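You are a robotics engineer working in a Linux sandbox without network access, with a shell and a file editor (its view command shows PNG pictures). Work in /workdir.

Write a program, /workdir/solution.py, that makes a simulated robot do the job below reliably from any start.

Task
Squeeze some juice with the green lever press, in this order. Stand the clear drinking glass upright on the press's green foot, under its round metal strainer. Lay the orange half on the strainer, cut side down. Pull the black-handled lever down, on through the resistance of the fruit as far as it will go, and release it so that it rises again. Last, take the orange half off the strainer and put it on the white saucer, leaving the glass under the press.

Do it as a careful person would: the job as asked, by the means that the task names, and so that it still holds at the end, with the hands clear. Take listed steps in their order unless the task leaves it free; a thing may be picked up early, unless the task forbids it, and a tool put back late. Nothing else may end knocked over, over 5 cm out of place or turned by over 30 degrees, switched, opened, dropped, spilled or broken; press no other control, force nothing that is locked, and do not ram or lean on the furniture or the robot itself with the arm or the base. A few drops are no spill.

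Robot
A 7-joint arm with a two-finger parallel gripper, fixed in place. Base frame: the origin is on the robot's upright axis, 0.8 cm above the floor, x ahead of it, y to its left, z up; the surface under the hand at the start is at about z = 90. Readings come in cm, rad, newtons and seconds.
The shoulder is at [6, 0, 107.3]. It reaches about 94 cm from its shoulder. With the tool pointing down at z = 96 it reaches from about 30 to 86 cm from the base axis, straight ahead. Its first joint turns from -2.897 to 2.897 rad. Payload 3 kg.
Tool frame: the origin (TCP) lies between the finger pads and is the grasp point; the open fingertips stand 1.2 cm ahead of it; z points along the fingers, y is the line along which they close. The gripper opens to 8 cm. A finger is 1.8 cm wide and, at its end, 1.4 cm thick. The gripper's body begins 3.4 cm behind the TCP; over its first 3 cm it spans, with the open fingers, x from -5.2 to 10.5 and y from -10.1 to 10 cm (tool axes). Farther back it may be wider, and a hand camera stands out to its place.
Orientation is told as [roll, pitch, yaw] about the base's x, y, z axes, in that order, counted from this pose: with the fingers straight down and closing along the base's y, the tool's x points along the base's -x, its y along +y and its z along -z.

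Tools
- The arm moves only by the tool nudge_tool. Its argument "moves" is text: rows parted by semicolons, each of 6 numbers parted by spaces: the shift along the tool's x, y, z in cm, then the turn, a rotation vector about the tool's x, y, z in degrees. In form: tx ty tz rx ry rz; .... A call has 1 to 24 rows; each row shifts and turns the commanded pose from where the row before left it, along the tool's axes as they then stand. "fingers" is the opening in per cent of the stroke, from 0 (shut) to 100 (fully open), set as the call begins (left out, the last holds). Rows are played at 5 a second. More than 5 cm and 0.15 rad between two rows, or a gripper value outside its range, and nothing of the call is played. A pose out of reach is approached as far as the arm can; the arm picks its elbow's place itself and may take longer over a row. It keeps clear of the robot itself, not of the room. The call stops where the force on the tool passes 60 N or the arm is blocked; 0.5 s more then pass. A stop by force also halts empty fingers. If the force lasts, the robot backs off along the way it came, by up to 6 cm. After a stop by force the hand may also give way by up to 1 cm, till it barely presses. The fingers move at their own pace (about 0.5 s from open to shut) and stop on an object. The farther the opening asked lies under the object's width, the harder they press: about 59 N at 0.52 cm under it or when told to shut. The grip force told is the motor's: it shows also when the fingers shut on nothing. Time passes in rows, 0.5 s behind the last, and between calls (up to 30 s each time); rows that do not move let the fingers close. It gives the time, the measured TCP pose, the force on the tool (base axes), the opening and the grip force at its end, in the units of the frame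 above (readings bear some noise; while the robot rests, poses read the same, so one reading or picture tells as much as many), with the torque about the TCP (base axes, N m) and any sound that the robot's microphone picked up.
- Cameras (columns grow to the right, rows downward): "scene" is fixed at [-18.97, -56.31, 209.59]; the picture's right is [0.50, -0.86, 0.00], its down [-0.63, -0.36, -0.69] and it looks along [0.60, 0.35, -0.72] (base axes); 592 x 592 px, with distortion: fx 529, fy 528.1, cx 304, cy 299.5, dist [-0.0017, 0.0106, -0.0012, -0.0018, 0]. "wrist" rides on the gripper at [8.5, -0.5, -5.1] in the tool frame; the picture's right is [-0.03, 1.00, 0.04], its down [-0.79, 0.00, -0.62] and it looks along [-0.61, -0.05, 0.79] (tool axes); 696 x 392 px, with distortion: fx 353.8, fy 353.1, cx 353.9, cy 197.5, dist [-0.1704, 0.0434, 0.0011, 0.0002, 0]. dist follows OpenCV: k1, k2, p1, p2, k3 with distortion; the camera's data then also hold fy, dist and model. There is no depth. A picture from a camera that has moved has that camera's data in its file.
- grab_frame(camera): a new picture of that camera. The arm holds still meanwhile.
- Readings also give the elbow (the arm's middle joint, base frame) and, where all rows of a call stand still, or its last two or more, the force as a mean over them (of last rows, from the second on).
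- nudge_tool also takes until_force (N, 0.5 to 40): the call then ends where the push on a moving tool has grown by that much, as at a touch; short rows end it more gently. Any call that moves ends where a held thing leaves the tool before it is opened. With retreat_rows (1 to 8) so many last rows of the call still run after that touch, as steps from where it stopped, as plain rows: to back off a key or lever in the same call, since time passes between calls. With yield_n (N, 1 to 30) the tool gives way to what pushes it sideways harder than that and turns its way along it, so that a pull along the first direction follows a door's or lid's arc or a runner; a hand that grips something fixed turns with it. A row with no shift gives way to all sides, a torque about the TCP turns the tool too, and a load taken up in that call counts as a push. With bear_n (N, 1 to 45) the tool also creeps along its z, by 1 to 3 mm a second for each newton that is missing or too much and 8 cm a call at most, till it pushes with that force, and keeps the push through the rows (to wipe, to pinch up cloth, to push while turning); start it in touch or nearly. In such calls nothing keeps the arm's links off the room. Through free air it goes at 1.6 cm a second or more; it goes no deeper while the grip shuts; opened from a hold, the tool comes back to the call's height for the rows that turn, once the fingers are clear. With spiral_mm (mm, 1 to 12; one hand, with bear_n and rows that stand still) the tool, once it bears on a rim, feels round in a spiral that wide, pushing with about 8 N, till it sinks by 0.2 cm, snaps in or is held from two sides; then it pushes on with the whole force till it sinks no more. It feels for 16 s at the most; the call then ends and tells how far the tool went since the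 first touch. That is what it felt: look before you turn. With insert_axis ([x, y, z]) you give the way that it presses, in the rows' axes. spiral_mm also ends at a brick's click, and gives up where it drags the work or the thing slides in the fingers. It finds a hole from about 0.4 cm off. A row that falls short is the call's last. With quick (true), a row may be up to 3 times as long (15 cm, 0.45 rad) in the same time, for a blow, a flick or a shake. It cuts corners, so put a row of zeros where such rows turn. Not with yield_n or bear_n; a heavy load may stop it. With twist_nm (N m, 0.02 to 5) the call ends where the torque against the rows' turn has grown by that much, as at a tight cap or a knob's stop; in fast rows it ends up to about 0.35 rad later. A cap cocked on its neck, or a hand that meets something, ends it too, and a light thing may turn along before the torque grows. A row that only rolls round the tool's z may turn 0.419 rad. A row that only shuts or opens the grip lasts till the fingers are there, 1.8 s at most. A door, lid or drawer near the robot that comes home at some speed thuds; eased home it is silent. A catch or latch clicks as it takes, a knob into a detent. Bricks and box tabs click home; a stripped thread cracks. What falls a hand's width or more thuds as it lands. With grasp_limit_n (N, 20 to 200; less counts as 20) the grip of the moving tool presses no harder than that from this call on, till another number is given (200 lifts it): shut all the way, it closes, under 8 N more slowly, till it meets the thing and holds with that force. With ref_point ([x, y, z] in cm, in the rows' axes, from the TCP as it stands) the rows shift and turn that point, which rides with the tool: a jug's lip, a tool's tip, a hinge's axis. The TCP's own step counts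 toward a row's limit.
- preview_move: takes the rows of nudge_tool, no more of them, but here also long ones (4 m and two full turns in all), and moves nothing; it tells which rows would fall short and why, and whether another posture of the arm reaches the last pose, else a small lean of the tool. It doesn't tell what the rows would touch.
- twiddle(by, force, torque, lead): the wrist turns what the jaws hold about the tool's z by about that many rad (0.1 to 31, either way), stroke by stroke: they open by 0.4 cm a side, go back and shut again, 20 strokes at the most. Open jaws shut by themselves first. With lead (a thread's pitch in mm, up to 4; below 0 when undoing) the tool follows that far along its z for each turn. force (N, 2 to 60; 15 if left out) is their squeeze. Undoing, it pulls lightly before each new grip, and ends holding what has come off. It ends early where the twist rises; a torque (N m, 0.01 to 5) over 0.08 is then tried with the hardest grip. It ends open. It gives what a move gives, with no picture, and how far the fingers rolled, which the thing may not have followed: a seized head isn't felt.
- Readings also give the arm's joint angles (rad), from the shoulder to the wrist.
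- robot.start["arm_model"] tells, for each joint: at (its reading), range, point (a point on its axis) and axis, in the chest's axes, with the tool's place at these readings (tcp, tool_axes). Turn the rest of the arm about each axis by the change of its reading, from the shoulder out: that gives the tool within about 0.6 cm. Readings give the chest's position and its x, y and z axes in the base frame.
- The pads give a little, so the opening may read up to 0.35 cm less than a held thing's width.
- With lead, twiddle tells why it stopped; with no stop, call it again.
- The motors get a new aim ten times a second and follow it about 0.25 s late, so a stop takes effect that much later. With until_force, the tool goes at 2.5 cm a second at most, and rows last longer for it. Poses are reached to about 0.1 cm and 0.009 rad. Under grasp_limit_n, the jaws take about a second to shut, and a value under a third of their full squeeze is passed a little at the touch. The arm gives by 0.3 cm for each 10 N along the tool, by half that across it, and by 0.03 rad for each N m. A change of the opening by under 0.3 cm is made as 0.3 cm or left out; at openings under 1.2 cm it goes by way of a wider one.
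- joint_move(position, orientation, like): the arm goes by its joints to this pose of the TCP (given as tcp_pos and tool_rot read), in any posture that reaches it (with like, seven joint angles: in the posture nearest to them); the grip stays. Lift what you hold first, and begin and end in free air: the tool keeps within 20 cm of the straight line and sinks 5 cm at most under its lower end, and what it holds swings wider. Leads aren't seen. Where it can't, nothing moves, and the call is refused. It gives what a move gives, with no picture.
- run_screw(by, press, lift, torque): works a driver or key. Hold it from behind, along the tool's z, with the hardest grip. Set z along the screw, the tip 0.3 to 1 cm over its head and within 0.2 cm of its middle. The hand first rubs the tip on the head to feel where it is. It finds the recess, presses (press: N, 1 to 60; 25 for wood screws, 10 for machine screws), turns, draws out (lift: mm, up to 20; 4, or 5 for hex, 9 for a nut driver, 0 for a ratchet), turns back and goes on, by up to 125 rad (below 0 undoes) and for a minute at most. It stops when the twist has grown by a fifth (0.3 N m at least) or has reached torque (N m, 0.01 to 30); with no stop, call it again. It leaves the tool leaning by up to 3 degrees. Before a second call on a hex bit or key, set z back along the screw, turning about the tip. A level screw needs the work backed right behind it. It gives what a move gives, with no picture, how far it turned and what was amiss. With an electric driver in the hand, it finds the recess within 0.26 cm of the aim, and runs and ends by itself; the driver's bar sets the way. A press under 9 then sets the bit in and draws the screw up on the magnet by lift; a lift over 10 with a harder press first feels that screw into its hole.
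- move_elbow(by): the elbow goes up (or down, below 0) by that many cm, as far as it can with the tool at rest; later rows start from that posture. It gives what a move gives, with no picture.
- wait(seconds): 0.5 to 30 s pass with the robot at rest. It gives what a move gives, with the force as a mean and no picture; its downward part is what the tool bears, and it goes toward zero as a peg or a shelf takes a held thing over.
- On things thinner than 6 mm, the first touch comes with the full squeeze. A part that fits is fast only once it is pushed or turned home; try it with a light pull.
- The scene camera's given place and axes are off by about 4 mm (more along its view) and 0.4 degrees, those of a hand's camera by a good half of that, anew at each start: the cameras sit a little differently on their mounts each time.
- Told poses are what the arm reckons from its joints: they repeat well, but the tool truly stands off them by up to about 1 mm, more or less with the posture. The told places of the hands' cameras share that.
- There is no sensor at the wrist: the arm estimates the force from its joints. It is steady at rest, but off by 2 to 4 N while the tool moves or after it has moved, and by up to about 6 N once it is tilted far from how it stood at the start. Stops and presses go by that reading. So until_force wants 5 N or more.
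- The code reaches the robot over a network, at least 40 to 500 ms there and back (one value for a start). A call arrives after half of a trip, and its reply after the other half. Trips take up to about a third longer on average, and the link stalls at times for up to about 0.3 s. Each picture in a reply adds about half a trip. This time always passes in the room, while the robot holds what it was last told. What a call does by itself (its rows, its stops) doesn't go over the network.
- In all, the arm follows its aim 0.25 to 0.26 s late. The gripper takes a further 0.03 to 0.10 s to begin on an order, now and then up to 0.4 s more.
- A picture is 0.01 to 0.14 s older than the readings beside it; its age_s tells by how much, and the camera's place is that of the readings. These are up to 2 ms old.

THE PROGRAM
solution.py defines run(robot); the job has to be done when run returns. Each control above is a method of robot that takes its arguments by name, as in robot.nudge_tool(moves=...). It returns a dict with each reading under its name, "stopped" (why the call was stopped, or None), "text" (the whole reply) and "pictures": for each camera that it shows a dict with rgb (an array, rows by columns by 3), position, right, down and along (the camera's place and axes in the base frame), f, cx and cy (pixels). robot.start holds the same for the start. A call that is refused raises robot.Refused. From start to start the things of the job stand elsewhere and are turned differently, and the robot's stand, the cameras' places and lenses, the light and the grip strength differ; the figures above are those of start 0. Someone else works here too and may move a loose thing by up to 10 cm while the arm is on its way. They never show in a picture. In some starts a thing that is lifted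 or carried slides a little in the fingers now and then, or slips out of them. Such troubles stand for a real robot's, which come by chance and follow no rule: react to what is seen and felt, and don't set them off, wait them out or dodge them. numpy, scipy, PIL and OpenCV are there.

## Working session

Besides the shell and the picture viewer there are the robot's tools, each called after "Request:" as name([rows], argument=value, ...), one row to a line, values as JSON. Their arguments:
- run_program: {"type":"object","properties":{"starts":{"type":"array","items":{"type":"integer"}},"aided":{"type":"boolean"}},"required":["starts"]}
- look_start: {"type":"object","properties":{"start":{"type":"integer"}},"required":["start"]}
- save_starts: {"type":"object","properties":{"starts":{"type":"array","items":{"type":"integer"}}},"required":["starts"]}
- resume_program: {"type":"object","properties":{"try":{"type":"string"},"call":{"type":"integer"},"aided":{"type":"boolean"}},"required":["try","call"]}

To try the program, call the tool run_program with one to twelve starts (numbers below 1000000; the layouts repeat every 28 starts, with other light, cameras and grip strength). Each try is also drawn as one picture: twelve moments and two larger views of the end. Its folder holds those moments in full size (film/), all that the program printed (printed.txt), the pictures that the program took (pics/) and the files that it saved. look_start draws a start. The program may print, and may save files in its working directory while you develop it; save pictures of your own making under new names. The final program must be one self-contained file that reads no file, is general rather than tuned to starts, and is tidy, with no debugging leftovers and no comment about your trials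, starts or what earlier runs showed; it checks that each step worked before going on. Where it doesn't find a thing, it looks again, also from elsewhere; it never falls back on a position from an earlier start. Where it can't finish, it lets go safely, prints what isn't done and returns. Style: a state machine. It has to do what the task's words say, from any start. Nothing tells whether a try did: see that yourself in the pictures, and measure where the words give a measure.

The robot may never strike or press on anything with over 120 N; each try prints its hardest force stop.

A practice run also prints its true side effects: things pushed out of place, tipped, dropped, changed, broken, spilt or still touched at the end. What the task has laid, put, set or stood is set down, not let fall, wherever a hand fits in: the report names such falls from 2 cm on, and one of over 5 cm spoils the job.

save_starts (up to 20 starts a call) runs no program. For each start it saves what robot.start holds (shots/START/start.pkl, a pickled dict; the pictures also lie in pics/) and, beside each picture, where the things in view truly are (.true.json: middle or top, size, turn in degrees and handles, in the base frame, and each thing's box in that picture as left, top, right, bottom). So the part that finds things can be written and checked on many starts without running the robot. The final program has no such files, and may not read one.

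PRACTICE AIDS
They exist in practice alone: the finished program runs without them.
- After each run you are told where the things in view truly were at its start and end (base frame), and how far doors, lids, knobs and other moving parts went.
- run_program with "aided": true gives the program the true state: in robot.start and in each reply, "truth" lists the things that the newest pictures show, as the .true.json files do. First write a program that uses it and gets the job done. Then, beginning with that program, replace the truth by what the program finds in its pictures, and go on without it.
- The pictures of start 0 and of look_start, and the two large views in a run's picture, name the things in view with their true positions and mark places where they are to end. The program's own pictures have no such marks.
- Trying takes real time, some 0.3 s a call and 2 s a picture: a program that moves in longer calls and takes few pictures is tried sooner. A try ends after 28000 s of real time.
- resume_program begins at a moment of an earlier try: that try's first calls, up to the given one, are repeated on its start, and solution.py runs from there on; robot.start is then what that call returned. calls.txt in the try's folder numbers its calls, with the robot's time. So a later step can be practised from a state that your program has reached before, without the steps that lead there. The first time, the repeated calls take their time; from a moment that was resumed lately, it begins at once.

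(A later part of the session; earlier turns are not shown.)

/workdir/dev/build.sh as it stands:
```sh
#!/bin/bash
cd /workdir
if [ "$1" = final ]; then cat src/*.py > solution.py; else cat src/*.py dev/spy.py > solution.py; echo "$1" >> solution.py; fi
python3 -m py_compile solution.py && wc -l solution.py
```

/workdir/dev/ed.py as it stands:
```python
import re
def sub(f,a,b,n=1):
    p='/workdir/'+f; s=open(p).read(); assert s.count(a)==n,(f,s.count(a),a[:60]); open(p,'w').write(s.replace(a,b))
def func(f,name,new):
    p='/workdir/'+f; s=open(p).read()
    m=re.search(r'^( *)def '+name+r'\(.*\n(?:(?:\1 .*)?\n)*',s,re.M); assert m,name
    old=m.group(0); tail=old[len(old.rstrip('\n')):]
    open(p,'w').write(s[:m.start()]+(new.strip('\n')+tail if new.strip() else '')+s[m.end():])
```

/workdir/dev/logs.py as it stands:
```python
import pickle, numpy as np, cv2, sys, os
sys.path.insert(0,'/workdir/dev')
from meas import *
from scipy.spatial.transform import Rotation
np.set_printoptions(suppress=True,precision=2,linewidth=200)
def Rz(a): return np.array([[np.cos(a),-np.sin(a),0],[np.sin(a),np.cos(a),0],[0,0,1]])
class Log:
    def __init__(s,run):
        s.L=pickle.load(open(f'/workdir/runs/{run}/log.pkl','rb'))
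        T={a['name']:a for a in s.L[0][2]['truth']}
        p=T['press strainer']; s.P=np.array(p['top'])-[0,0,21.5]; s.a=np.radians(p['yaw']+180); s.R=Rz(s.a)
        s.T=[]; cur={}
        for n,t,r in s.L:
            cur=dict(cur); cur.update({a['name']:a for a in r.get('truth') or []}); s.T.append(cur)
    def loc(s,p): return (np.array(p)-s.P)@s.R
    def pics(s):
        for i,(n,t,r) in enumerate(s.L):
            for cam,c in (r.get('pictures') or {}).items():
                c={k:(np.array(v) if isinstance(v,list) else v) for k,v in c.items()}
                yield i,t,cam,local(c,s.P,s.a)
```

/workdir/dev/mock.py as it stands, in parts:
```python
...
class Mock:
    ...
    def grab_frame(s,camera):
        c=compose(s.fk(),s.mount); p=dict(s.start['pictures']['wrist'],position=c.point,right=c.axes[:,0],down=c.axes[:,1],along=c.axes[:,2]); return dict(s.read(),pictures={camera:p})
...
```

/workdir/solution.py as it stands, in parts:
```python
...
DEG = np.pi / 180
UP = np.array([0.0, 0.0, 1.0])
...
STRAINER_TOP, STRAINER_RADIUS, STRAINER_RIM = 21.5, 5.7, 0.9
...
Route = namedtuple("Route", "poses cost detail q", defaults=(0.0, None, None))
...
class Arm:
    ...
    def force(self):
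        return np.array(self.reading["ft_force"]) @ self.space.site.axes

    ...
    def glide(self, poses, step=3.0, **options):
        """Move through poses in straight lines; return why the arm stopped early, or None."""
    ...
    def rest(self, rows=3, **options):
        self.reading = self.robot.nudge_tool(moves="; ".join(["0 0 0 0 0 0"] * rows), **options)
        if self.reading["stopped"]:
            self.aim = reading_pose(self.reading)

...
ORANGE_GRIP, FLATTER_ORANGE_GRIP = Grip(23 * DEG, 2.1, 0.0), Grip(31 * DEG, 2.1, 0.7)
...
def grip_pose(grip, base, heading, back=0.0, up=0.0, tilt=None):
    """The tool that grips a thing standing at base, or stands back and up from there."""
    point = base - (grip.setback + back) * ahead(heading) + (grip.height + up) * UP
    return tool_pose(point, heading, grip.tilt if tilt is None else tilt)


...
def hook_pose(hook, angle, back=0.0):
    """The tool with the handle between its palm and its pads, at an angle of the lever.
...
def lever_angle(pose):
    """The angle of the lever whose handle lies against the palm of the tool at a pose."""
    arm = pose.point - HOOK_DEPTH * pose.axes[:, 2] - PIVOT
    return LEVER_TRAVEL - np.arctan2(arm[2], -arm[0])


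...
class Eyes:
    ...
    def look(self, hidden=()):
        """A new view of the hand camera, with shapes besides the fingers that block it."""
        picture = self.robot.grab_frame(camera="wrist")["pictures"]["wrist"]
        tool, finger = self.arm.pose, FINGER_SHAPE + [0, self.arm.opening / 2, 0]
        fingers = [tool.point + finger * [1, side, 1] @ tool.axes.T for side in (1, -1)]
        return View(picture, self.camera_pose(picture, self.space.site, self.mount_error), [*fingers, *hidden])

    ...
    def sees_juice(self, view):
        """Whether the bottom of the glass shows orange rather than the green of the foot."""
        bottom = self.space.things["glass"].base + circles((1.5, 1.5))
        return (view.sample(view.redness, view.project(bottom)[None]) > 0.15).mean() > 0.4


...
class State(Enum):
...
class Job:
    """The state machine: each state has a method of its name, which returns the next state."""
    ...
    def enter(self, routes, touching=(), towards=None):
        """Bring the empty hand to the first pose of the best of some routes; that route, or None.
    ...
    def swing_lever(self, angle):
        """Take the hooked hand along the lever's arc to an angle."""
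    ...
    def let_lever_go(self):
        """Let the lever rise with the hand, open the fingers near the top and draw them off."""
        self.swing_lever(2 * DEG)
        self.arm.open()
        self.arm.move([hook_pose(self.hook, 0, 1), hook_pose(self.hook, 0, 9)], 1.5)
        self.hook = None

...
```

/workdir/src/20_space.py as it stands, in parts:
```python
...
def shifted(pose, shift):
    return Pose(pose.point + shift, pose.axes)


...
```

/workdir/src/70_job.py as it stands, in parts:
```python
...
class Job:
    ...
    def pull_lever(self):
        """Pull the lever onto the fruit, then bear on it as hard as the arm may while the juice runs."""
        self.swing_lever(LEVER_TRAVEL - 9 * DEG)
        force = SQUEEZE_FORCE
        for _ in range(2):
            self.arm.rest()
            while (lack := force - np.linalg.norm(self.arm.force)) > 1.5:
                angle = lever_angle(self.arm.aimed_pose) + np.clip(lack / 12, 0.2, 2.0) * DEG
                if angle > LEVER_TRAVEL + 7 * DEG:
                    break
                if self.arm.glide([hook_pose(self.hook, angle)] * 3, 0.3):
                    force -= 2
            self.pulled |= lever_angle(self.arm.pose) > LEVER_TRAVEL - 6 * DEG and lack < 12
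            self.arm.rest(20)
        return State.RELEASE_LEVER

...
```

View /workdir/v/a.png

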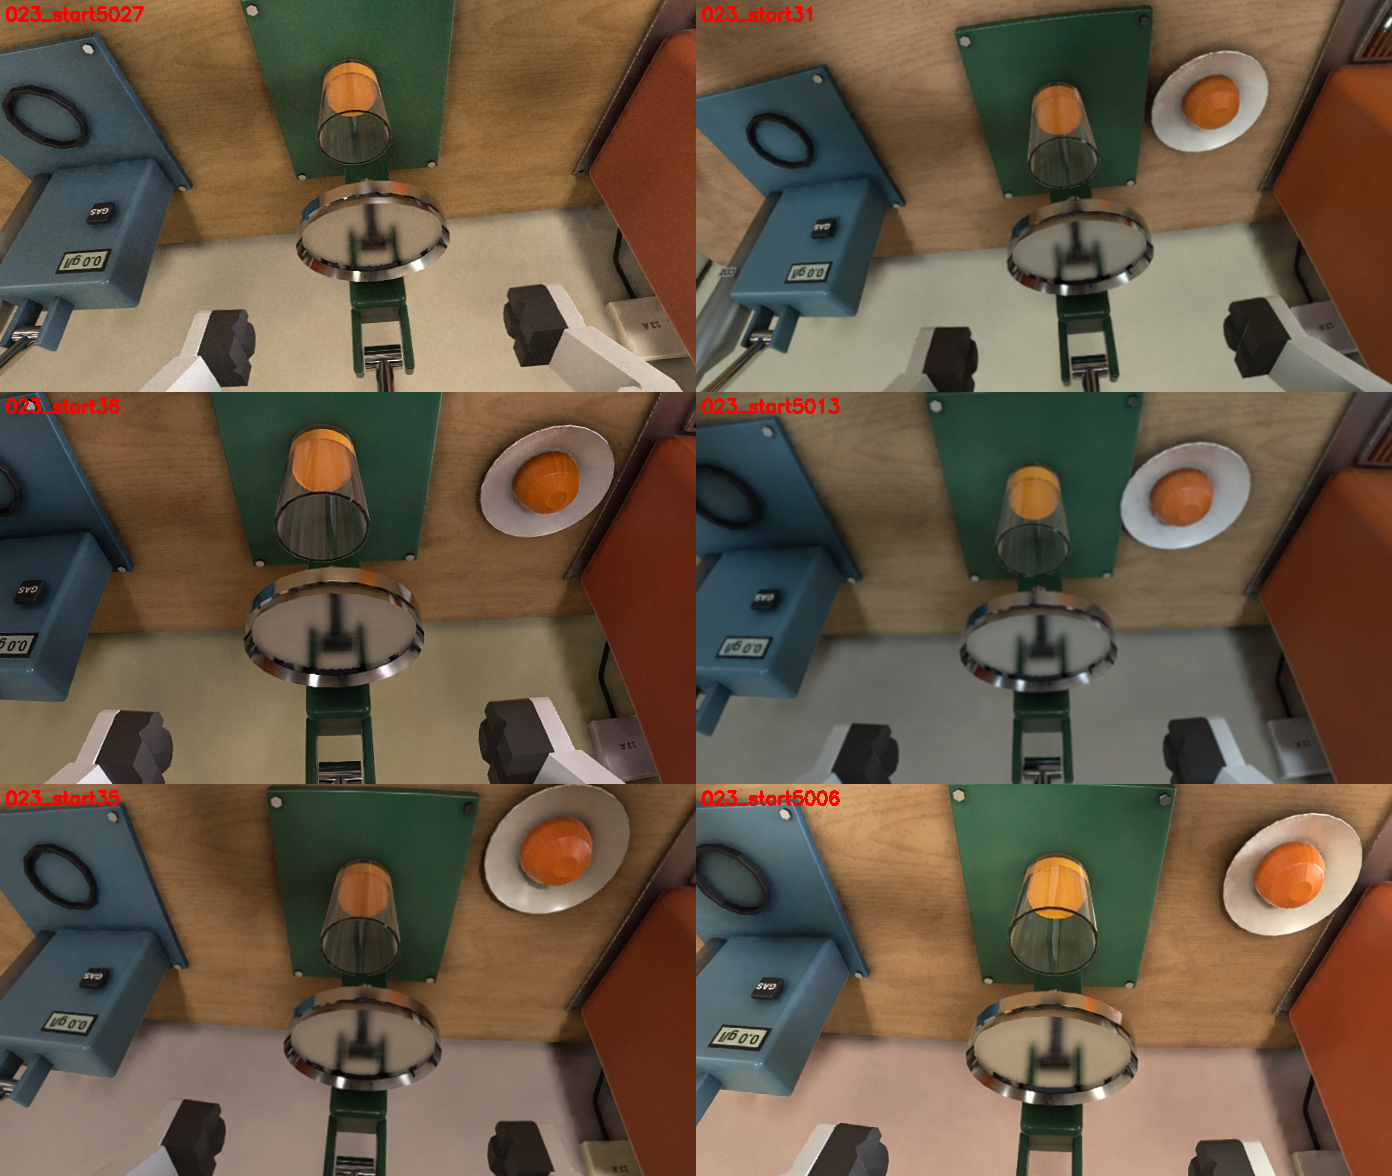

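View /workdir/runs/023_start5027/film.png

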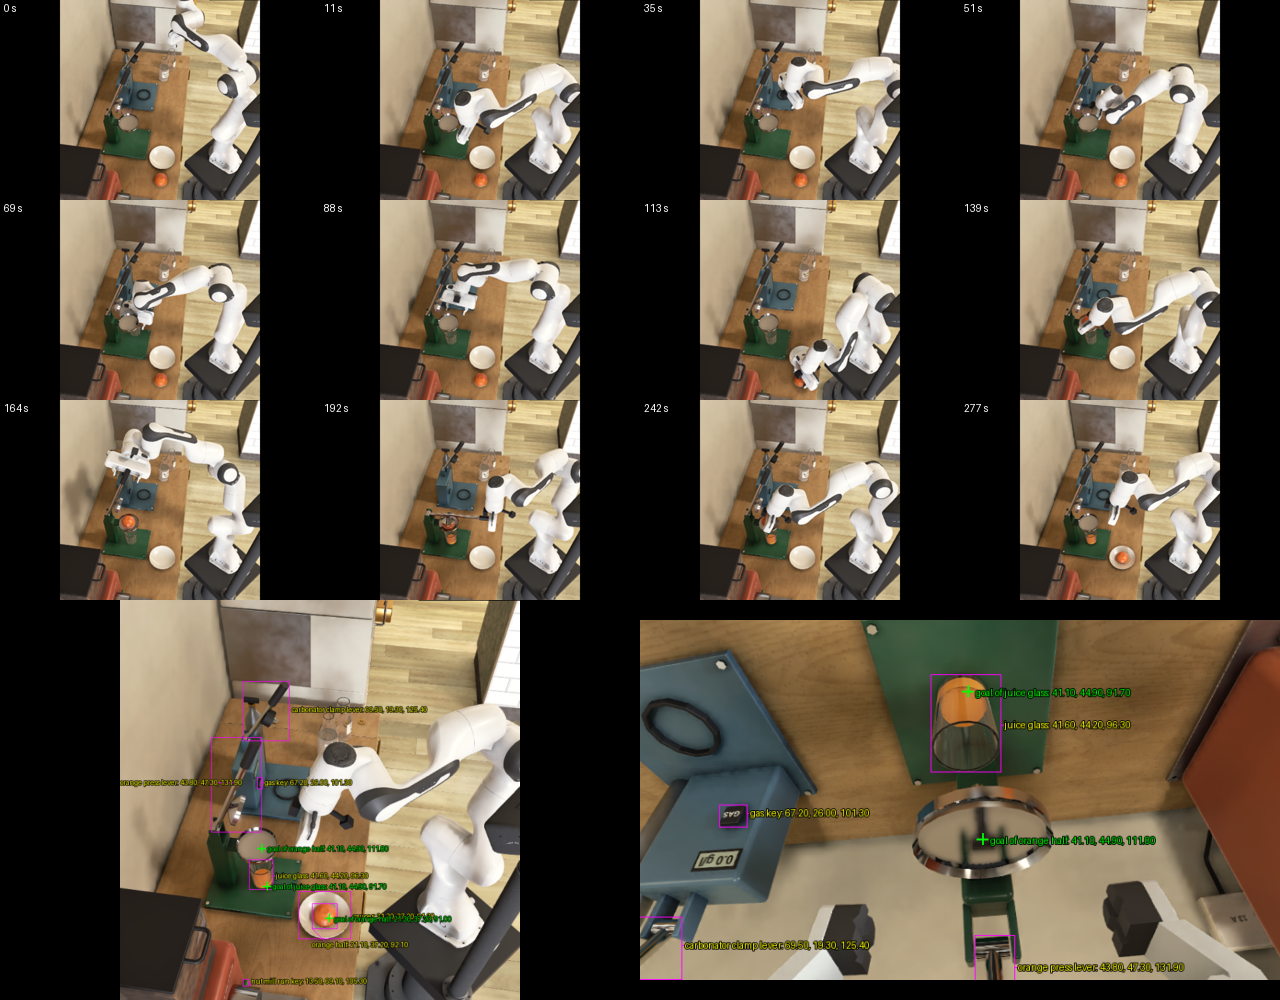

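```bash
cd /workdir && cat src/*.py > solution.py && cat >> solution.py <<'E'


def run(robot):
    job=Job(robot); goals=[58,60,61,62,63,64,65.5,70]; log=[]
    def pull():
        g=goals.pop(0)
        job.swing_lever(min(g,59)*DEG)
        while lever_angle(job.arm.pose)<(g-0.15)*DEG and np.linalg.norm(job.arm.force)<53:
            job.arm.glide([hook_pose(job.hook,lever_angle(job.arm.aimed_pose)+min(g*DEG-lever_angle(job.arm.pose),0.6*DEG))]*3,0.3)
        job.arm.rest(20); job.arm.rest(20)
        r=robot.grab_frame(camera='scene'); T={a['name']:a for a in r['truth']}
        log.append((g,T.get('orange press lever',{}).get('now'),job.arm.force.round(0),T.get('orange half',{}).get('top_z')))
        job.let_lever_go()
        routes = [Route([grip_pose(ORANGE_GRIP, STRAINER_TOP * UP, 0, 13, 9.5, 17 * DEG)] * 2)]
        job.enter(routes); v=job.eyes.look()
        cv2.imwrite(f'juice{g}.png',v.picture['rgb'][...,::-1]); print(log[-1],job.eyes.sees_juice(v))
        return State.HOOK_LEVER if goals else State.GIVEN_UP
    job.pull_lever=pull
    job.run()
E
```

```text
(no output)
```

Request:
run_program(starts=[5006], aided=true)

```text
start 5006: the program ran to its end; ended at 717 s after 362 calls; force stops 0; side effects: none; picture: runs/024_start5006/film.png
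truly, at the start (base frame, cm): juice glass middle [34.0, 24.8, 94.3], turned -94.0 degrees; foot of the orange press top [44.5, 48.7, 91.0], turned -140.0 degrees; orange half middle [15.6, 50.5, 91.0]; press strainer top [44.5, 48.7, 111.1], turned -140.0 degrees; orange press lever middle [47.3, 51.1, 131.2], turned to -0.0 degrees (shut 0.0, open 68.0); saucer middle [27.3, 65.9, 90.6], turned -145.0 degrees; carbonator clamp lever middle [72.0, 22.2, 124.7], turned to 0.0 degrees (shut 0.0, open 60.0); table water bottle middle [66.9, -9.8, 99.6], turned -69.0 degrees; gas cylinder valve middle [83.2, 19.9, 121.2], turned to 0.0 degrees (shut 0.0, open 90.0); farm milk bottle middle [76.3, -14.7, 98.1], turned -50.0 degrees
truly, at the end (base frame, cm): juice glass middle [44.5, 47.6, 95.7], turned -163.0 degrees; foot of the orange press top [44.5, 48.7, 91.0], turned -140.0 degrees; orange half middle [44.6, 48.5, 112.5]; press strainer top [44.5, 48.7, 111.1], turned -140.0 degrees; orange press lever middle [47.3, 51.1, 131.2], turned to -0.0 degrees (shut 0.0, open 68.0); saucer middle [27.3, 65.9, 90.6], turned -145.0 degrees; carbonator clamp lever middle [72.0, 22.2, 124.7], turned to 0.0 degrees (shut 0.0, open 60.0); gas key middle [70.0, 29.0, 100.6], slid to -0.0 (shut 0.0, open 0.4)
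truly, parts that move: orange press lever turns from 0 (shut) to 68 (open) degrees: -0 at the start, -0 to 66.9 on the way, -0 at the end; carbonator clamp lever turns from 0 (shut) to 60 (open) degrees: 0 at the start, 0 to 0 on the way, 0 at the end; gas cylinder valve turns from 0 (shut) to 90 (open) degrees: 0 at the start, 0 to 0 on the way, 0 at the end; gas key slides from 0 (shut) to 4 (open) mm: -0 at the start, -0 to -0 on the way, -0 at the end; nut mill run key slides from 0 (shut) to 4 (open) mm: -0 at the start, -0 to -0 on the way, -0 at the end; nut hopper lid turns from 0 (shut) to 100 (open) degrees: -0 at the start, -0 to -0 on the way, -0 at the end; nut butter mill power switch turns from -25 (shut) to 25 (open) degrees: -25 at the start, -25 to -25 on the way, -25 at the end; top label drawer slides from 0 (shut) to 400 (open) mm: 0 at the start, 0 to 0 on the way, 0 at the end
(58, 57.6, array([1., 1., 3.]), 114.7) False
(60, 59.9, array([-1.,  1.,  4.]), 114.7) False
(61, 60.8, array([ 0., -0.,  5.]), 114.7) False
(62, 61.6, array([-0.,  2.,  6.]), 114.6) False
(63, 62.6, array([ 3.,  0., 14.]), 114.5) True
(64, 63.6, array([ 2., -2., 21.]), 114.3) True
(65.5, 65.1, array([ 0., -1., 30.]), 114.1) True
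(70, 66.9, array([-2., -2., 54.]), 113.7) True
Not done: squeezing it with the lever; putting the orange half on the saucer.
```

```bash
cd /workdir && dev/build.sh final && python3 - <<'E'
import cv2,glob,numpy as np
ims=[]
for g in [61,62,63,64,65.5,70]:
    im=cv2.imread(f'runs/024_start5006/juice{g}.png')[40:220,290:420]; im=cv2.resize(im,None,fx=3,fy=3,interpolation=cv2.INTER_CUBIC); cv2.putText(im,str(g),(5,20),0,0.6,(0,0,255),2); ims.append(im)
cv2.imwrite('v/a.png',np.vstack([np.hstack(ims[i:i+3]) for i in (0,3)]))
E
```

```text
1432 solution.py
```

View /workdir/v/a.png

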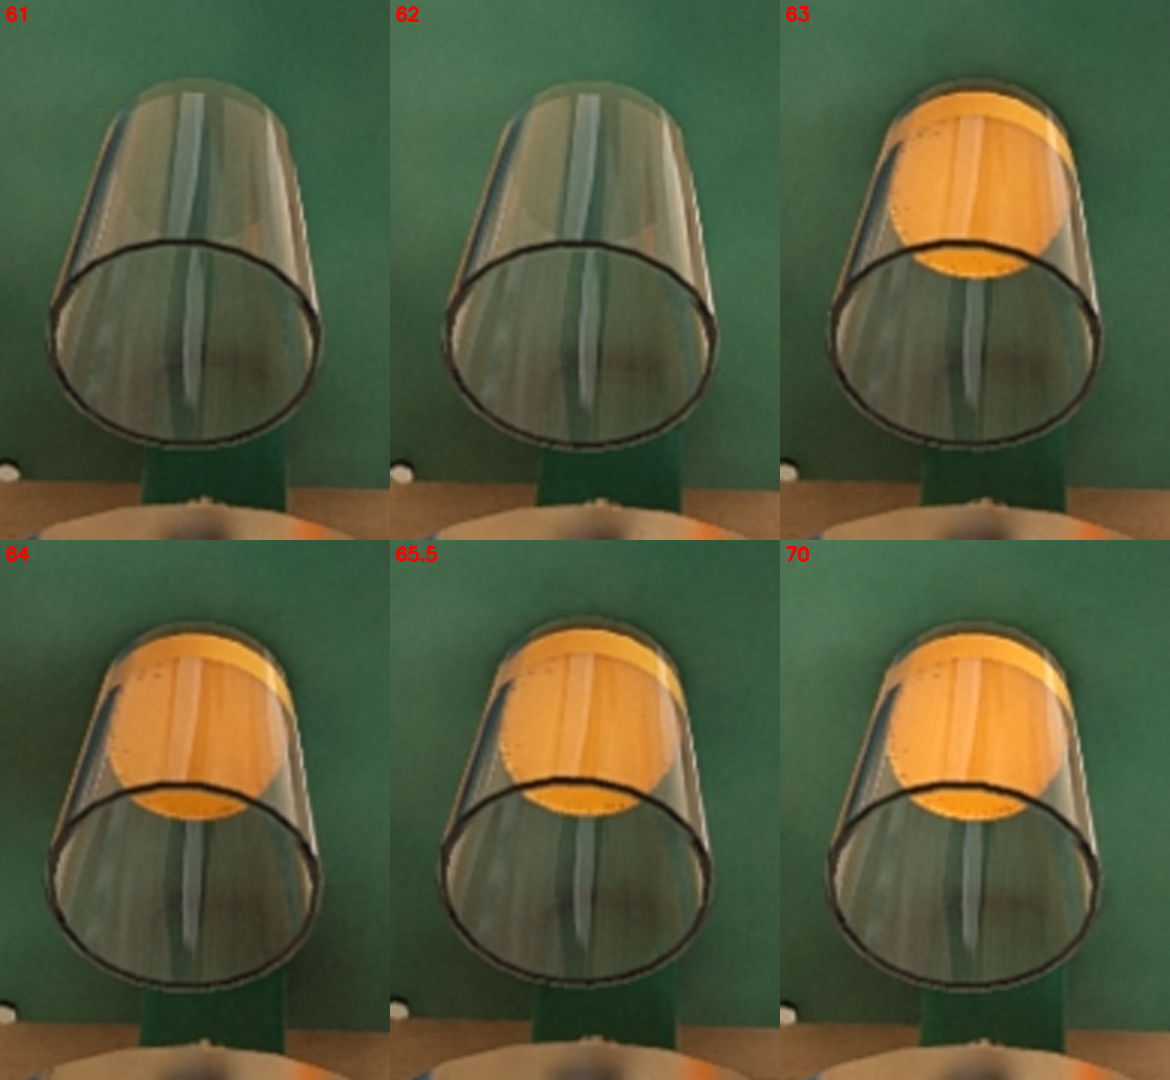

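```bash
cd /workdir && python3 - <<'E'
import sys; sys.path.insert(0,'dev')
from ed import *
sub('src/70_job.py',"""                if self.arm.glide([hook_pose(self.hook, angle)] * 3, 0.3):
""","""                # Giving way sideways leaves the whole force for the fruit.
                pose = shifted(hook_pose(self.hook, angle), self.arm.pose.point * [0, 1, 0])
                if self.arm.glide([pose] * 3, 0.3):
""")
E
dev/build.sh; for d in runs/01[3-8]*; do grep -H RELEASE_LEVER $d/out.txt | grep -E "angle 6[234]" | sed 's/out.txt.* F / /'; done
```

```text
1512 solution.py
runs/013_start10/ [  0. -17.  54.] angle 64.2
runs/014_start24/ [  4. -15.  55.] angle 63.9
runs/015_start14/ [  5. -13.  56.] angle 64.9
runs/015_start20/ [  2. -17.  54.] angle 64.4
runs/015_start26/ [  1. -13.  54.] angle 64.7
runs/015_start3/ [ 2. -2. 36.] angle 62.8
runs/016_start29/ [ 1. -9. 43.] angle 64.8
runs/016_start31/ [  4. -18.  40.] angle 62.4
runs/017_start31/ [  2. -16.  54.] angle 64.1
runs/018_start33/ [  0. -14.  54.] angle 64.8
runs/018_start36/ [  0. -17.  53.] angle 64.4
runs/018_start38/ [ -3. -12.  55.] angle 64.6
runs/018_start41/ [  5. -18.  52.] angle 64.3
```

Request:
run_program(starts=[5027,50,101,102,103,104])

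```text
start 5027: the program ran to its end; ended at 273 s after 150 calls; force stops 0; side effects: none; picture: runs/025_start5027/film.png
truly, at the start (base frame, cm): juice glass middle [56.5, 36.2, 94.9], turned 27.0 degrees; foot of the orange press top [41.1, 44.9, 91.7], turned -138.0 degrees; orange half middle [11.7, 46.4, 91.7]; press strainer top [41.1, 44.9, 111.8], turned -138.0 degrees; orange press lever middle [43.8, 47.3, 131.9], turned to -0.0 degrees (shut 0.0, open 68.0); saucer middle [21.3, 37.2, 91.3], turned -137.0 degrees; carbonator clamp lever middle [69.5, 19.3, 125.4], turned to 0.0 degrees (shut 0.0, open 60.0); table water bottle middle [70.0, -5.8, 100.3], turned -93.0 degrees; gas cylinder valve middle [80.8, 17.4, 121.9], turned to 0.0 degrees (shut 0.0, open 90.0); farm milk bottle middle [75.1, -17.4, 98.8], turned -48.0 degrees
truly, at the end (base frame, cm): juice glass middle [41.6, 44.2, 96.3], turned 107.0 degrees; foot of the orange press top [41.1, 44.9, 91.7], turned -138.0 degrees; orange half middle [21.2, 37.2, 92.1]; press strainer top [41.1, 44.9, 111.8], turned -138.0 degrees; orange press lever middle [43.8, 47.3, 131.9], turned to -0.0 degrees (shut 0.0, open 68.0); saucer middle [21.3, 37.2, 91.3], turned -137.0 degrees; nut mill run key middle [13.5, 69.1, 105.3], slid to -0.0 (shut 0.0, open 0.4); carbonator clamp lever middle [69.5, 19.3, 125.4], turned to 0.0 degrees (shut 0.0, open 60.0); gas key middle [67.2, 26.0, 101.3], slid to -0.0 (shut 0.0, open 0.4)
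truly, parts that move: orange press lever turns from 0 (shut) to 68 (open) degrees: -0 at the start, -0 to 64.5 on the way, -0 at the end; carbonator clamp lever turns from 0 (shut) to 60 (open) degrees: 0 at the start, 0 to 0 on the way, 0 at the end; gas cylinder valve turns from 0 (shut) to 90 (open) degrees: 0 at the start, 0 to 0 on the way, 0 at the end; gas key slides from 0 (shut) to 4 (open) mm: -0 at the start, -0 to -0 on the way, -0 at the end; nut mill run key slides from 0 (shut) to 4 (open) mm: -0 at the start, -0 to -0 on the way, -0 at the end; nut hopper lid turns from 0 (shut) to 100 (open) degrees: -0 at the start, -0 to -0 on the way, -0 at the end; top label drawer slides from 0 (shut) to 400 (open) mm: 0 at the start, 0 to 0 on the way, 0 at the end; nut butter mill power switch turns from -25 (shut) to 25 (open) degrees: -25 at the start, -25 to -25 on the way, -25 at the end
Done: the juice is in the glass under the press, and the orange half is on the saucer.

start 50: the program ran to its end; ended at 287 s after 161 calls; force stops 1, the hardest at 60 N; side effects: none; picture: runs/025_start50/film.png
truly, at the start (base frame, cm): juice glass middle [34.0, 24.8, 94.3], turned -94.0 degrees; foot of the orange press top [44.5, 48.7, 91.0], turned -140.0 degrees; orange half middle [15.6, 50.5, 91.0]; press strainer top [44.5, 48.7, 111.1], turned -140.0 degrees; orange press lever middle [47.3, 51.1, 131.2], turned to -0.0 degrees (shut 0.0, open 68.0); saucer middle [27.3, 65.9, 90.6], turned -145.0 degrees; carbonator clamp lever middle [72.0, 22.2, 124.7], turned to 0.0 degrees (shut 0.0, open 60.0); table water bottle middle [66.9, -9.8, 99.6], turned -69.0 degrees; gas cylinder valve middle [83.2, 19.9, 121.2], turned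 to 0.0 degrees (shut 0.0, open 90.0); farm milk bottle middle [76.3, -14.7, 98.1], turned -50.0 degrees
truly, at the end (base frame, cm): juice glass middle [44.5, 48.1, 95.7], turned -164.0 degrees; orange half middle [27.3, 65.9, 91.4]; press strainer top [44.5, 48.7, 111.1], turned -140.0 degrees; orange press lever middle [47.3, 51.1, 131.2], turned to -0.0 degrees (shut 0.0, open 68.0); saucer middle [27.4, 66.1, 90.6], turned -145.0 degrees; nut mill run key middle [17.8, 73.9, 104.6], slid to -0.0 (shut 0.0, open 0.4); carbonator clamp lever middle [72.0, 22.2, 124.7], turned to 0.0 degrees (shut 0.0, open 60.0); gas key middle [70.0, 29.0, 100.6], slid to -0.0 (shut 0.0, open 0.4)
truly, parts that move: orange press lever turns from 0 (shut) to 68 (open) degrees: -0 at the start, -0 to 66.6 on the way, -0 at the end; carbonator clamp lever turns from 0 (shut) to 60 (open) degrees: 0 at the start, 0 to 0 on the way, 0 at the end; gas cylinder valve turns from 0 (shut) to 90 (open) degrees: 0 at the start, 0 to 0 on the way, 0 at the end; gas key slides from 0 (shut) to 4 (open) mm: -0 at the start, -0 to -0 on the way, -0 at the end; nut mill run key slides from 0 (shut) to 4 (open) mm: -0 at the start, -0 to -0 on the way, -0 at the end; nut hopper lid turns from 0 (shut) to 100 (open) degrees: -0 at the start, -0 to -0 on the way, -0 at the end; nut butter mill power switch turns from -25 (shut) to 25 (open) degrees: -25 at the start, -25 to -25 on the way, -25 at the end; top label drawer slides from 0 (shut) to 400 (open) mm: 0 at the start, 0 to 0 on the way, 0 at the end
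Done: the juice is in the glass under the press, and the orange half is on the saucer.

start 101: the program ran to its end; ended at 280 s after 148 calls; force stops 0; side effects: none; picture: runs/025_start101/film.png
truly, at the start (base frame, cm): juice glass middle [44.6, 31.7, 94.5], turned 1.0 degrees; foot of the orange press top [34.3, 55.9, 91.1], turned -129.0 degrees; orange half middle [6.5, 51.3, 91.1]; press strainer top [34.3, 55.9, 111.2], turned -129.0 degrees; orange press lever middle [36.6, 58.7, 131.3], turned to -0.0 degrees (shut 0.0, open 68.0); saucer middle [21.2, 68.4, 90.7], turned 117.0 degrees; carbonator clamp lever middle [66.3, 35.0, 124.9], turned to 0.0 degrees (shut 0.0, open 60.0); table water bottle middle [64.6, -0.2, 99.7], turned -62.0 degrees; gas cylinder valve middle [77.7, 34.8, 121.4], turned to 0.0 degrees (shut 0.0, open 90.0); farm milk bottle middle [77.5, -0.4, 98.2], turned -39.0 degrees
truly, at the end (base frame, cm): juice glass middle [34.0, 55.1, 95.9], turned -9.0 degrees; orange half middle [21.1, 68.1, 91.5]; press strainer top [34.3, 55.9, 111.2], turned -129.0 degrees; orange press lever middle [36.6, 58.7, 131.3], turned to -0.0 degrees (shut 0.0, open 68.0); saucer middle [21.2, 68.5, 90.7], turned 117.0 degrees; nut mill run key middle [3.3, 75.6, 104.7], slid to -0.0 (shut 0.0, open 0.4); carbonator clamp lever middle [66.3, 35.0, 124.9], turned to 0.0 degrees (shut 0.0, open 60.0); gas key middle [63.0, 41.3, 100.7], slid to -0.0 (shut 0.0, open 0.4)
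truly, parts that move: orange press lever turns from 0 (shut) to 68 (open) degrees: -0 at the start, -0 to 64.6 on the way, -0 at the end; carbonator clamp lever turns from 0 (shut) to 60 (open) degrees: 0 at the start, 0 to 0 on the way, 0 at the end; gas cylinder valve turns from 0 (shut) to 90 (open) degrees: 0 at the start, 0 to 0 on the way, 0 at the end; gas key slides from 0 (shut) to 4 (open) mm: -0 at the start, -0 to -0 on the way, -0 at the end; nut mill run key slides from 0 (shut) to 4 (open) mm: -0 at the start, -0 to -0 on the way, -0 at the end; top label drawer slides from 0 (shut) to 400 (open) mm: 0 at the start, 0 to 0 on the way, 0 at the end; nut hopper lid turns from 0 (shut) to 100 (open) degrees: -0 at the start, -0 to -0 on the way, -0 at the end; nut butter mill power switch turns from -25 (shut) to 25 (open) degrees: -25 at the start, -25 to -25 on the way, -25 at the end
Done: the juice is in the glass under the press, and the orange half is on the saucer.

start 102: the program ran to its end; ended at 371 s after 236 calls; force stops 0; side effects: none; picture: runs/025_start102/film.png
truly, at the start (base frame, cm): juice glass middle [41.7, 27.0, 94.2], turned 111.0 degrees; foot of the orange press top [58.4, 38.3, 90.9], turned 174.0 degrees; orange half middle [38.4, 60.8, 90.9]; press strainer top [58.4, 38.3, 111.0], turned 174.0 degrees; orange press lever middle [62.0, 37.9, 131.0], turned to -0.0 degrees (shut 0.0, open 68.0); saucer middle [59.5, 60.4, 90.4], turned 62.0 degrees; carbonator clamp lever middle [58.1, 0.1, 124.6], turned to 0.0 degrees (shut 0.0, open 60.0); gas cylinder valve middle [64.2, -9.7, 121.1], turned to 0.0 degrees (shut 0.0, open 90.0); gas key middle [61.7, 6.2, 100.5], slid to -0.0 (shut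 0.0, open 0.4)
truly, at the end (base frame, cm): juice glass middle [58.0, 37.4, 95.6], turned -162.0 degrees; orange half middle [59.2, 60.4, 91.3]; press strainer top [58.4, 38.3, 111.0], turned 174.0 degrees; orange press lever middle [62.0, 37.9, 131.0], turned to -0.0 degrees (shut 0.0, open 68.0); saucer middle [59.8, 60.5, 90.4], turned 62.0 degrees; carbonator clamp lever middle [58.1, 0.1, 124.6], turned to 0.0 degrees (shut 0.0, open 60.0); nut mill run key middle [58.1, 75.0, 104.5], slid to -0.0 (shut 0.0, open 0.4); gas key middle [61.7, 6.2, 100.5], slid to -0.0 (shut 0.0, open 0.4)
truly, parts that move: orange press lever turns from 0 (shut) to 68 (open) degrees: -0 at the start, -0 to 66.6 on the way, -0 at the end; carbonator clamp lever turns from 0 (shut) to 60 (open) degrees: 0 at the start, 0 to 0 on the way, 0 at the end; gas cylinder valve turns from 0 (shut) to 90 (open) degrees: 0 at the start, 0 to 0 on the way, 0 at the end; gas key slides from 0 (shut) to 4 (open) mm: -0 at the start, -0 to -0 on the way, -0 at the end; nut mill run key slides from 0 (shut) to 4 (open) mm: -0 at the start, -0 to -0 on the way, -0 at the end; nut hopper lid turns from 0 (shut) to 100 (open) degrees: -0 at the start, -0 to -0 on the way, -0 at the end; nut butter mill power switch turns from -25 (shut) to 25 (open) degrees: -25 at the start, -25 to -25 on the way, -25 at the end; top label drawer slides from 0 (shut) to 400 (open) mm: 0 at the start, 0 to 0 on the way, 0 at the end
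STAGE_GLASS: stopped in row 11: the held thing left the tool; the commanded pose is now the measured one
LOAD_ORANGE: stopped in row 3: the held thing left the tool; the commanded pose is now the measured one
Done: the juice is in the glass under the press, and the orange half is on the saucer.

start 103: the program ran to its end; ended at 430 s after 217 calls; force stops 0; side effects: juice glass tipped; orange press lever was not taken as far as it goes; picture: runs/025_start103/film.png
truly, at the start (base frame, cm): juice glass middle [48.8, 7.9, 94.1], turned 98.0 degrees; foot of the orange press top [63.2, -9.9, 90.6], turned 141.0 degrees; orange half middle [59.1, 20.6, 90.6]; press strainer top [63.2, -9.9, 110.7], turned 141.0 degrees; orange press lever middle [66.0, -12.2, 130.7], turned to -0.0 degrees (shut 0.0, open 68.0); saucer middle [81.2, 5.0, 90.1], turned 10.0 degrees; nut mill run key middle [82.8, 21.2, 104.2], slid to -0.0 (shut 0.0, open 0.4); carbonator clamp lever middle [42.4, -42.0, 124.3], turned to 0.0 degrees (shut 0.0, open 60.0)
truly, at the end (base frame, cm): juice glass middle [46.5, -22.2, 92.1], turned 149.0 degrees; foot of the orange press top [63.2, -9.9, 90.6], turned 141.0 degrees; orange half middle [59.1, 20.6, 90.6]; press strainer top [63.2, -9.9, 110.7], turned 141.0 degrees; orange press lever middle [66.0, -12.2, 130.7], turned to -0.0 degrees (shut 0.0, open 68.0); saucer middle [81.2, 5.0, 90.1], turned 10.0 degrees; nut hopper lid middle [97.2, 19.2, 143.7], turned to -0.0 degrees (shut 0.0, open 100.0); nut mill run key middle [82.8, 21.2, 104.2], slid to -0.0 (shut 0.0, open 0.4)
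truly, parts that move: orange press lever turns from 0 (shut) to 68 (open) degrees: -0 at the start, -0 to -0 on the way, -0 at the end; nut mill run key slides from 0 (shut) to 4 (open) mm: -0 at the start, -0 to -0 on the way, -0 at the end; carbonator clamp lever turns from 0 (shut) to 60 (open) degrees: 0 at the start, 0 to 0 on the way, 0 at the end; nut hopper lid turns from 0 (shut) to 100 (open) degrees: -0 at the start, -0 to -0 on the way, -0 at the end; nut butter mill power switch turns from -25 (shut) to 25 (open) degrees: -25 at the start, -25 to -25 on the way, -25 at the end; gas key slides from 0 (shut) to 4 (open) mm: -0 at the start, -0 to -0 on the way, -0 at the end
STAGE_GLASS: the glass was not felt to come down on anything
SURVEY: not found: glass
SURVEY: not found: glass
SURVEY: not found: glass
Not done: standing the glass under the strainer; laying the orange half on the strainer; squeezing it with the lever; putting the orange half on the saucer.

start 104: the program ran to its end; ended at 239 s after 144 calls; force stops 0; side effects: none; picture: runs/025_start104/film.png
truly, at the start (base frame, cm): juice glass middle [52.6, -2.9, 96.0], turned 42.0 degrees; foot of the orange press top [46.5, 39.6, 92.2], turned -136.0 degrees; orange half middle [17.6, 38.0, 92.2]; press strainer top [46.5, 39.6, 112.2], turned -136.0 degrees; orange press lever middle [49.1, 42.1, 132.3], turned to -0.0 degrees (shut 0.0, open 68.0); saucer middle [40.5, 57.0, 91.7], turned 9.0 degrees; carbonator clamp lever middle [75.9, 15.2, 125.9], turned to 0.0 degrees (shut 0.0, open 60.0); gas cylinder valve middle [87.3, 13.7, 122.4], turned to 0.0 degrees (shut 0.0, open 90.0); gas key middle [73.4, 21.8, 101.8], slid to -0.0 (shut 0.0, open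 0.4); table water bottle middle [75.4, -10.9, 100.7], turned -79.0 degrees
truly, at the end (base frame, cm): juice glass middle [46.6, 39.2, 97.4], turned 49.0 degrees; orange half middle [40.3, 57.1, 92.6]; press strainer top [46.5, 39.6, 112.2], turned -136.0 degrees; orange press lever middle [49.1, 42.1, 132.3], turned to -0.0 degrees (shut 0.0, open 68.0); saucer middle [40.4, 57.0, 91.7], turned 9.0 degrees; nut mill run key middle [17.9, 62.6, 105.8], slid to -0.0 (shut 0.0, open 0.4); carbonator clamp lever middle [75.9, 15.2, 125.9], turned to 0.0 degrees (shut 0.0, open 60.0); gas key middle [73.4, 21.8, 101.8], slid to -0.0 (shut 0.0, open 0.4)
truly, parts that move: orange press lever turns from 0 (shut) to 68 (open) degrees: -0 at the start, -0 to 64.4 on the way, -0 at the end; carbonator clamp lever turns from 0 (shut) to 60 (open) degrees: 0 at the start, 0 to 0 on the way, 0 at the end; gas cylinder valve turns from 0 (shut) to 90 (open) degrees: 0 at the start, 0 to 0 on the way, 0 at the end; gas key slides from 0 (shut) to 4 (open) mm: -0 at the start, -0 to -0 on the way, -0 at the end; nut mill run key slides from 0 (shut) to 4 (open) mm: -0 at the start, -0 to -0 on the way, -0 at the end; nut hopper lid turns from 0 (shut) to 100 (open) degrees: -0 at the start, -0 to -0 on the way, -0 at the end; nut butter mill power switch turns from -25 (shut) to 25 (open) degrees: -25 at the start, -25 to -25 on the way, -25 at the end; top label drawer slides from 0 (shut) to 400 (open) mm: 0 at the start, 0 to 0 on the way, 0 at the end
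Done: the juice is in the glass under the press, and the orange half is on the saucer.
```

```bash
cd /workdir && head -40 runs/025_start103/out.txt | cut -c1-200; cat dev/trace.py; python3 dev/digest.py runs/025_*
```

```text
[1] 0s FIND_PRESS tcp [ 57.29  -1.65 130.62] h -0 w 8.02 F [0. 0. 0.]
[3] 4s SURVEY tcp [-22.73   9.97  40.58] h 39 w 8.02 F [ 1.  0. -0.]
   [22] measure_glass [0 0] None traces 3 site [ 63.19  -9.93 110.31] mount [ 0.02 -0.14 -0.41]
   [22] measure_glass [6.72 9.68] None traces 3 site [ 63.19  -9.93 110.31] mount [ 0.02 -0.14 -0.41]
   [22] measure_glass [6.69 9.82] None traces 3 site [ 63.19  -9.93 110.31] mount [ 0.02 -0.14 -0.41]
   [22] measure_glass [6.7 9.8] None traces 3 site [ 63.19  -9.93 110.31] mount [ 0.02 -0.14 -0.41]
   [22] find glass [0.94, 0.94, 0.97, 0.79] [-22.33   5.02   0.  ]
   [22] find saucer [1.0, 1.0, 0.72, 0.77] [ 4.21 22.74  0.  ]
   [22] find orange [1.0, 0, 0.9, 0.91] [-22.49  21.47   0.  ]
[23] 31s TAKE_GLASS tcp [-13.   -16.21  28.85] h 45 w 8.02 F [ 1. -0. -1.]
   [28] measure_glass [6.72 9.74] None traces 3 site [ 63.19  -9.93 110.31] mount [ 0.02 -0.14 -0.41]
   [28] track glass [1.0] [-22.51   4.67   0.  ]
   [30] measure_glass [6.72 9.76] None traces 3 site [ 63.19  -9.93 110.31] mount [ 0.02 -0.14 -0.41]
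   [30] track glass [0.84] [-22.57   4.61   0.  ]
   [32] sees_glass_walls False 0
   [38] measure_glass [6.73 9.74] None traces 3 site [ 63.19  -9.93 110.31] mount [ 0.02 -0.14 -0.41]
   [38] track glass [0.94] [-22.53   4.67   0.  ]
   [40] measure_glass [6.73 9.74] None traces 3 site [ 63.19  -9.93 110.31] mount [ 0.02 -0.14 -0.41]
   [40] track glass [0.82] [-22.57   4.62   0.  ]
   [42] sees_glass_walls True 0
   [44] grasp glass tilt 32 6.35 33.4 None
[45] 80s STAGE_GLASS tcp [-22.41   4.19   8.02] h 110 w 6.35 F [ 1.  1. -1.]
   STOP nudge_tool 95.0 stopped in row 10: the held thing left the tool; the commanded pose is now  [-0.2, -1.2, -1.2]
   [49] touch False [-0.1  -0.16  0.91] [ 1. -1. -1.]
STAGE_GLASS: the glass was not felt to come down on anything
[50] 95s RECOVER tcp [-1.32 -7.08  9.45] h 80 w 4.98 F [ 1. -1. -1.]
[53] 102s SURVEY tcp [ -2.88 -16.    19.5 ] h 80 w 8.02 F [ 3.  0. -1.]
   [75] measure_glass [6.73 9.74] None traces 4 site [ 63.22  -9.97 110.4 ] mount [ 0.01 -0.09 -0.37]
   [75] measure_glass [6.73 9.74] None traces 4 site [ 63.22  -9.97 110.4 ] mount [ 0.01 -0.09 -0.37]
   [75] measure_glass [6.73 9.74] None traces 4 site [ 63.22  -9.97 110.4 ] mount [ 0.01 -0.09 -0.37]
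   [75] measure_glass [6.73 9.74] None traces 4 site [ 63.22  -9.97 110.4 ] mount [ 0.01 -0.09 -0.37]
   [75] find glass [0, 0.95, 0.68, 0]
   [75] find saucer [1.0, 1.0, 0.66, 0.74] [ 4.25 22.7   0.  ]
   [75] find orange [1.0, 0, 0.98, 1.0] [-22.41  21.42   0.  ]
   [79] measure_glass [6.73 9.74] None traces 4 site [ 63.22  -9.97 110.4 ] mount [ 0.01 -0.09 -0.37]
   [79] find glass [0, 0.95, 0.68, 0, 0]
   [79] find saucer [1.0, 1.0, 0.66, 0.74, 0] [ 4.25 22.7   0.  ]
   [79] find orange [1.0, 0, 0.98, 1.0, 0] [-22.41  21.42   0.  ]
   [83] measure_glass [6.73 9.74] None traces 4 site [ 63.22  -9.97 110.4 ] mount [ 0.01 -0.09 -0.37]
   [83] find glass [0, 0.95, 0.68, 0, 0, 0]
import sys; sys.path.insert(0,'/workdir/dev')
from logs import *
g=Log(sys.argv[1].split('/')[-1]); names=dict(g='juice glass',o='orange half',s='saucer')
for i in range(int(sys.argv[2]),int(sys.argv[3])):
    n,t,r=g.L[i]
    if 'tcp_pos' not in r or 'ft_force' not in r: continue
    tr={x['name']:x for x in r.get('truth') or []}
    print(i,n[:5],r.get('time_s'),g.loc(r['tcp_pos']),r.get('gripper_width'),r.get('gripper_force'),(np.array(r.get('ft_force'))@g.R).round(0),*[(k+str(g.loc(tr[names[k]]['centre']))+str(tr[names[k]].get('tilt')) if names[k] in tr else '-') for k in sys.argv[4]],(r['stopped'] or '')[:int(sys.argv[5]) if len(sys.argv)>5 else 0])
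025_start101 pull F [ 5. -4. 55.] angle 64.7
025_start102 TAKE_GLASS[35] glass sh 0.83 e 0 moved [-15.48, -12.88, 0.0]->[-11.62, -18.18, 0.0] | STAGE_GLASS   STOP nudge_tool 66.4 stopped in row 11: the held thing left the tool; the commanded pose is  | STAGE_GLASS STAGE_GLASS: stopped in row 11: the held thing left the tool; the commanded pose is now the measured one | LOAD_ORANGE   STOP nudge_tool 173.6 stopped in row 3: the held thing left the tool; the commanded pose is  | LOAD_ORANGE LOAD_ORANGE: stopped in row 3: the held thing left the tool; the commanded pose is now the measured one | pull F [ -1. -13.  56.] angle 66.7
025_start103 TAKE_GLASS [32] sees_glass_walls False 0 | STAGE_GLASS   STOP nudge_tool 95.0 stopped in row 10: the held thing left the tool; the commanded pose is  | STAGE_GLASS [49] touch False [-0.1  -0.16  0.91] [ 1. -1. -1.] | STAGE_GLASS STAGE_GLASS: the glass was not felt to come down on anything | SURVEY SURVEY: not found: glass | SURVEY SURVEY: not found: glass | SURVEY SURVEY: not found: glass | RECOVER Not done: standing the glass under the strainer; laying the orange half on the strainer; squeezing it with the
025_start104 pull F [ 3. -3. 56.] angle 64.2
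025_start50 PULL_LEVER   STOP nudge_tool 198.5 stopped in row 3: the force on the tool passed its limit at 60 N (the  | pull F [-3. -6. 53.] angle 66.7
025_start5027 pull F [ 3.  1. 56.] angle 64.4
```

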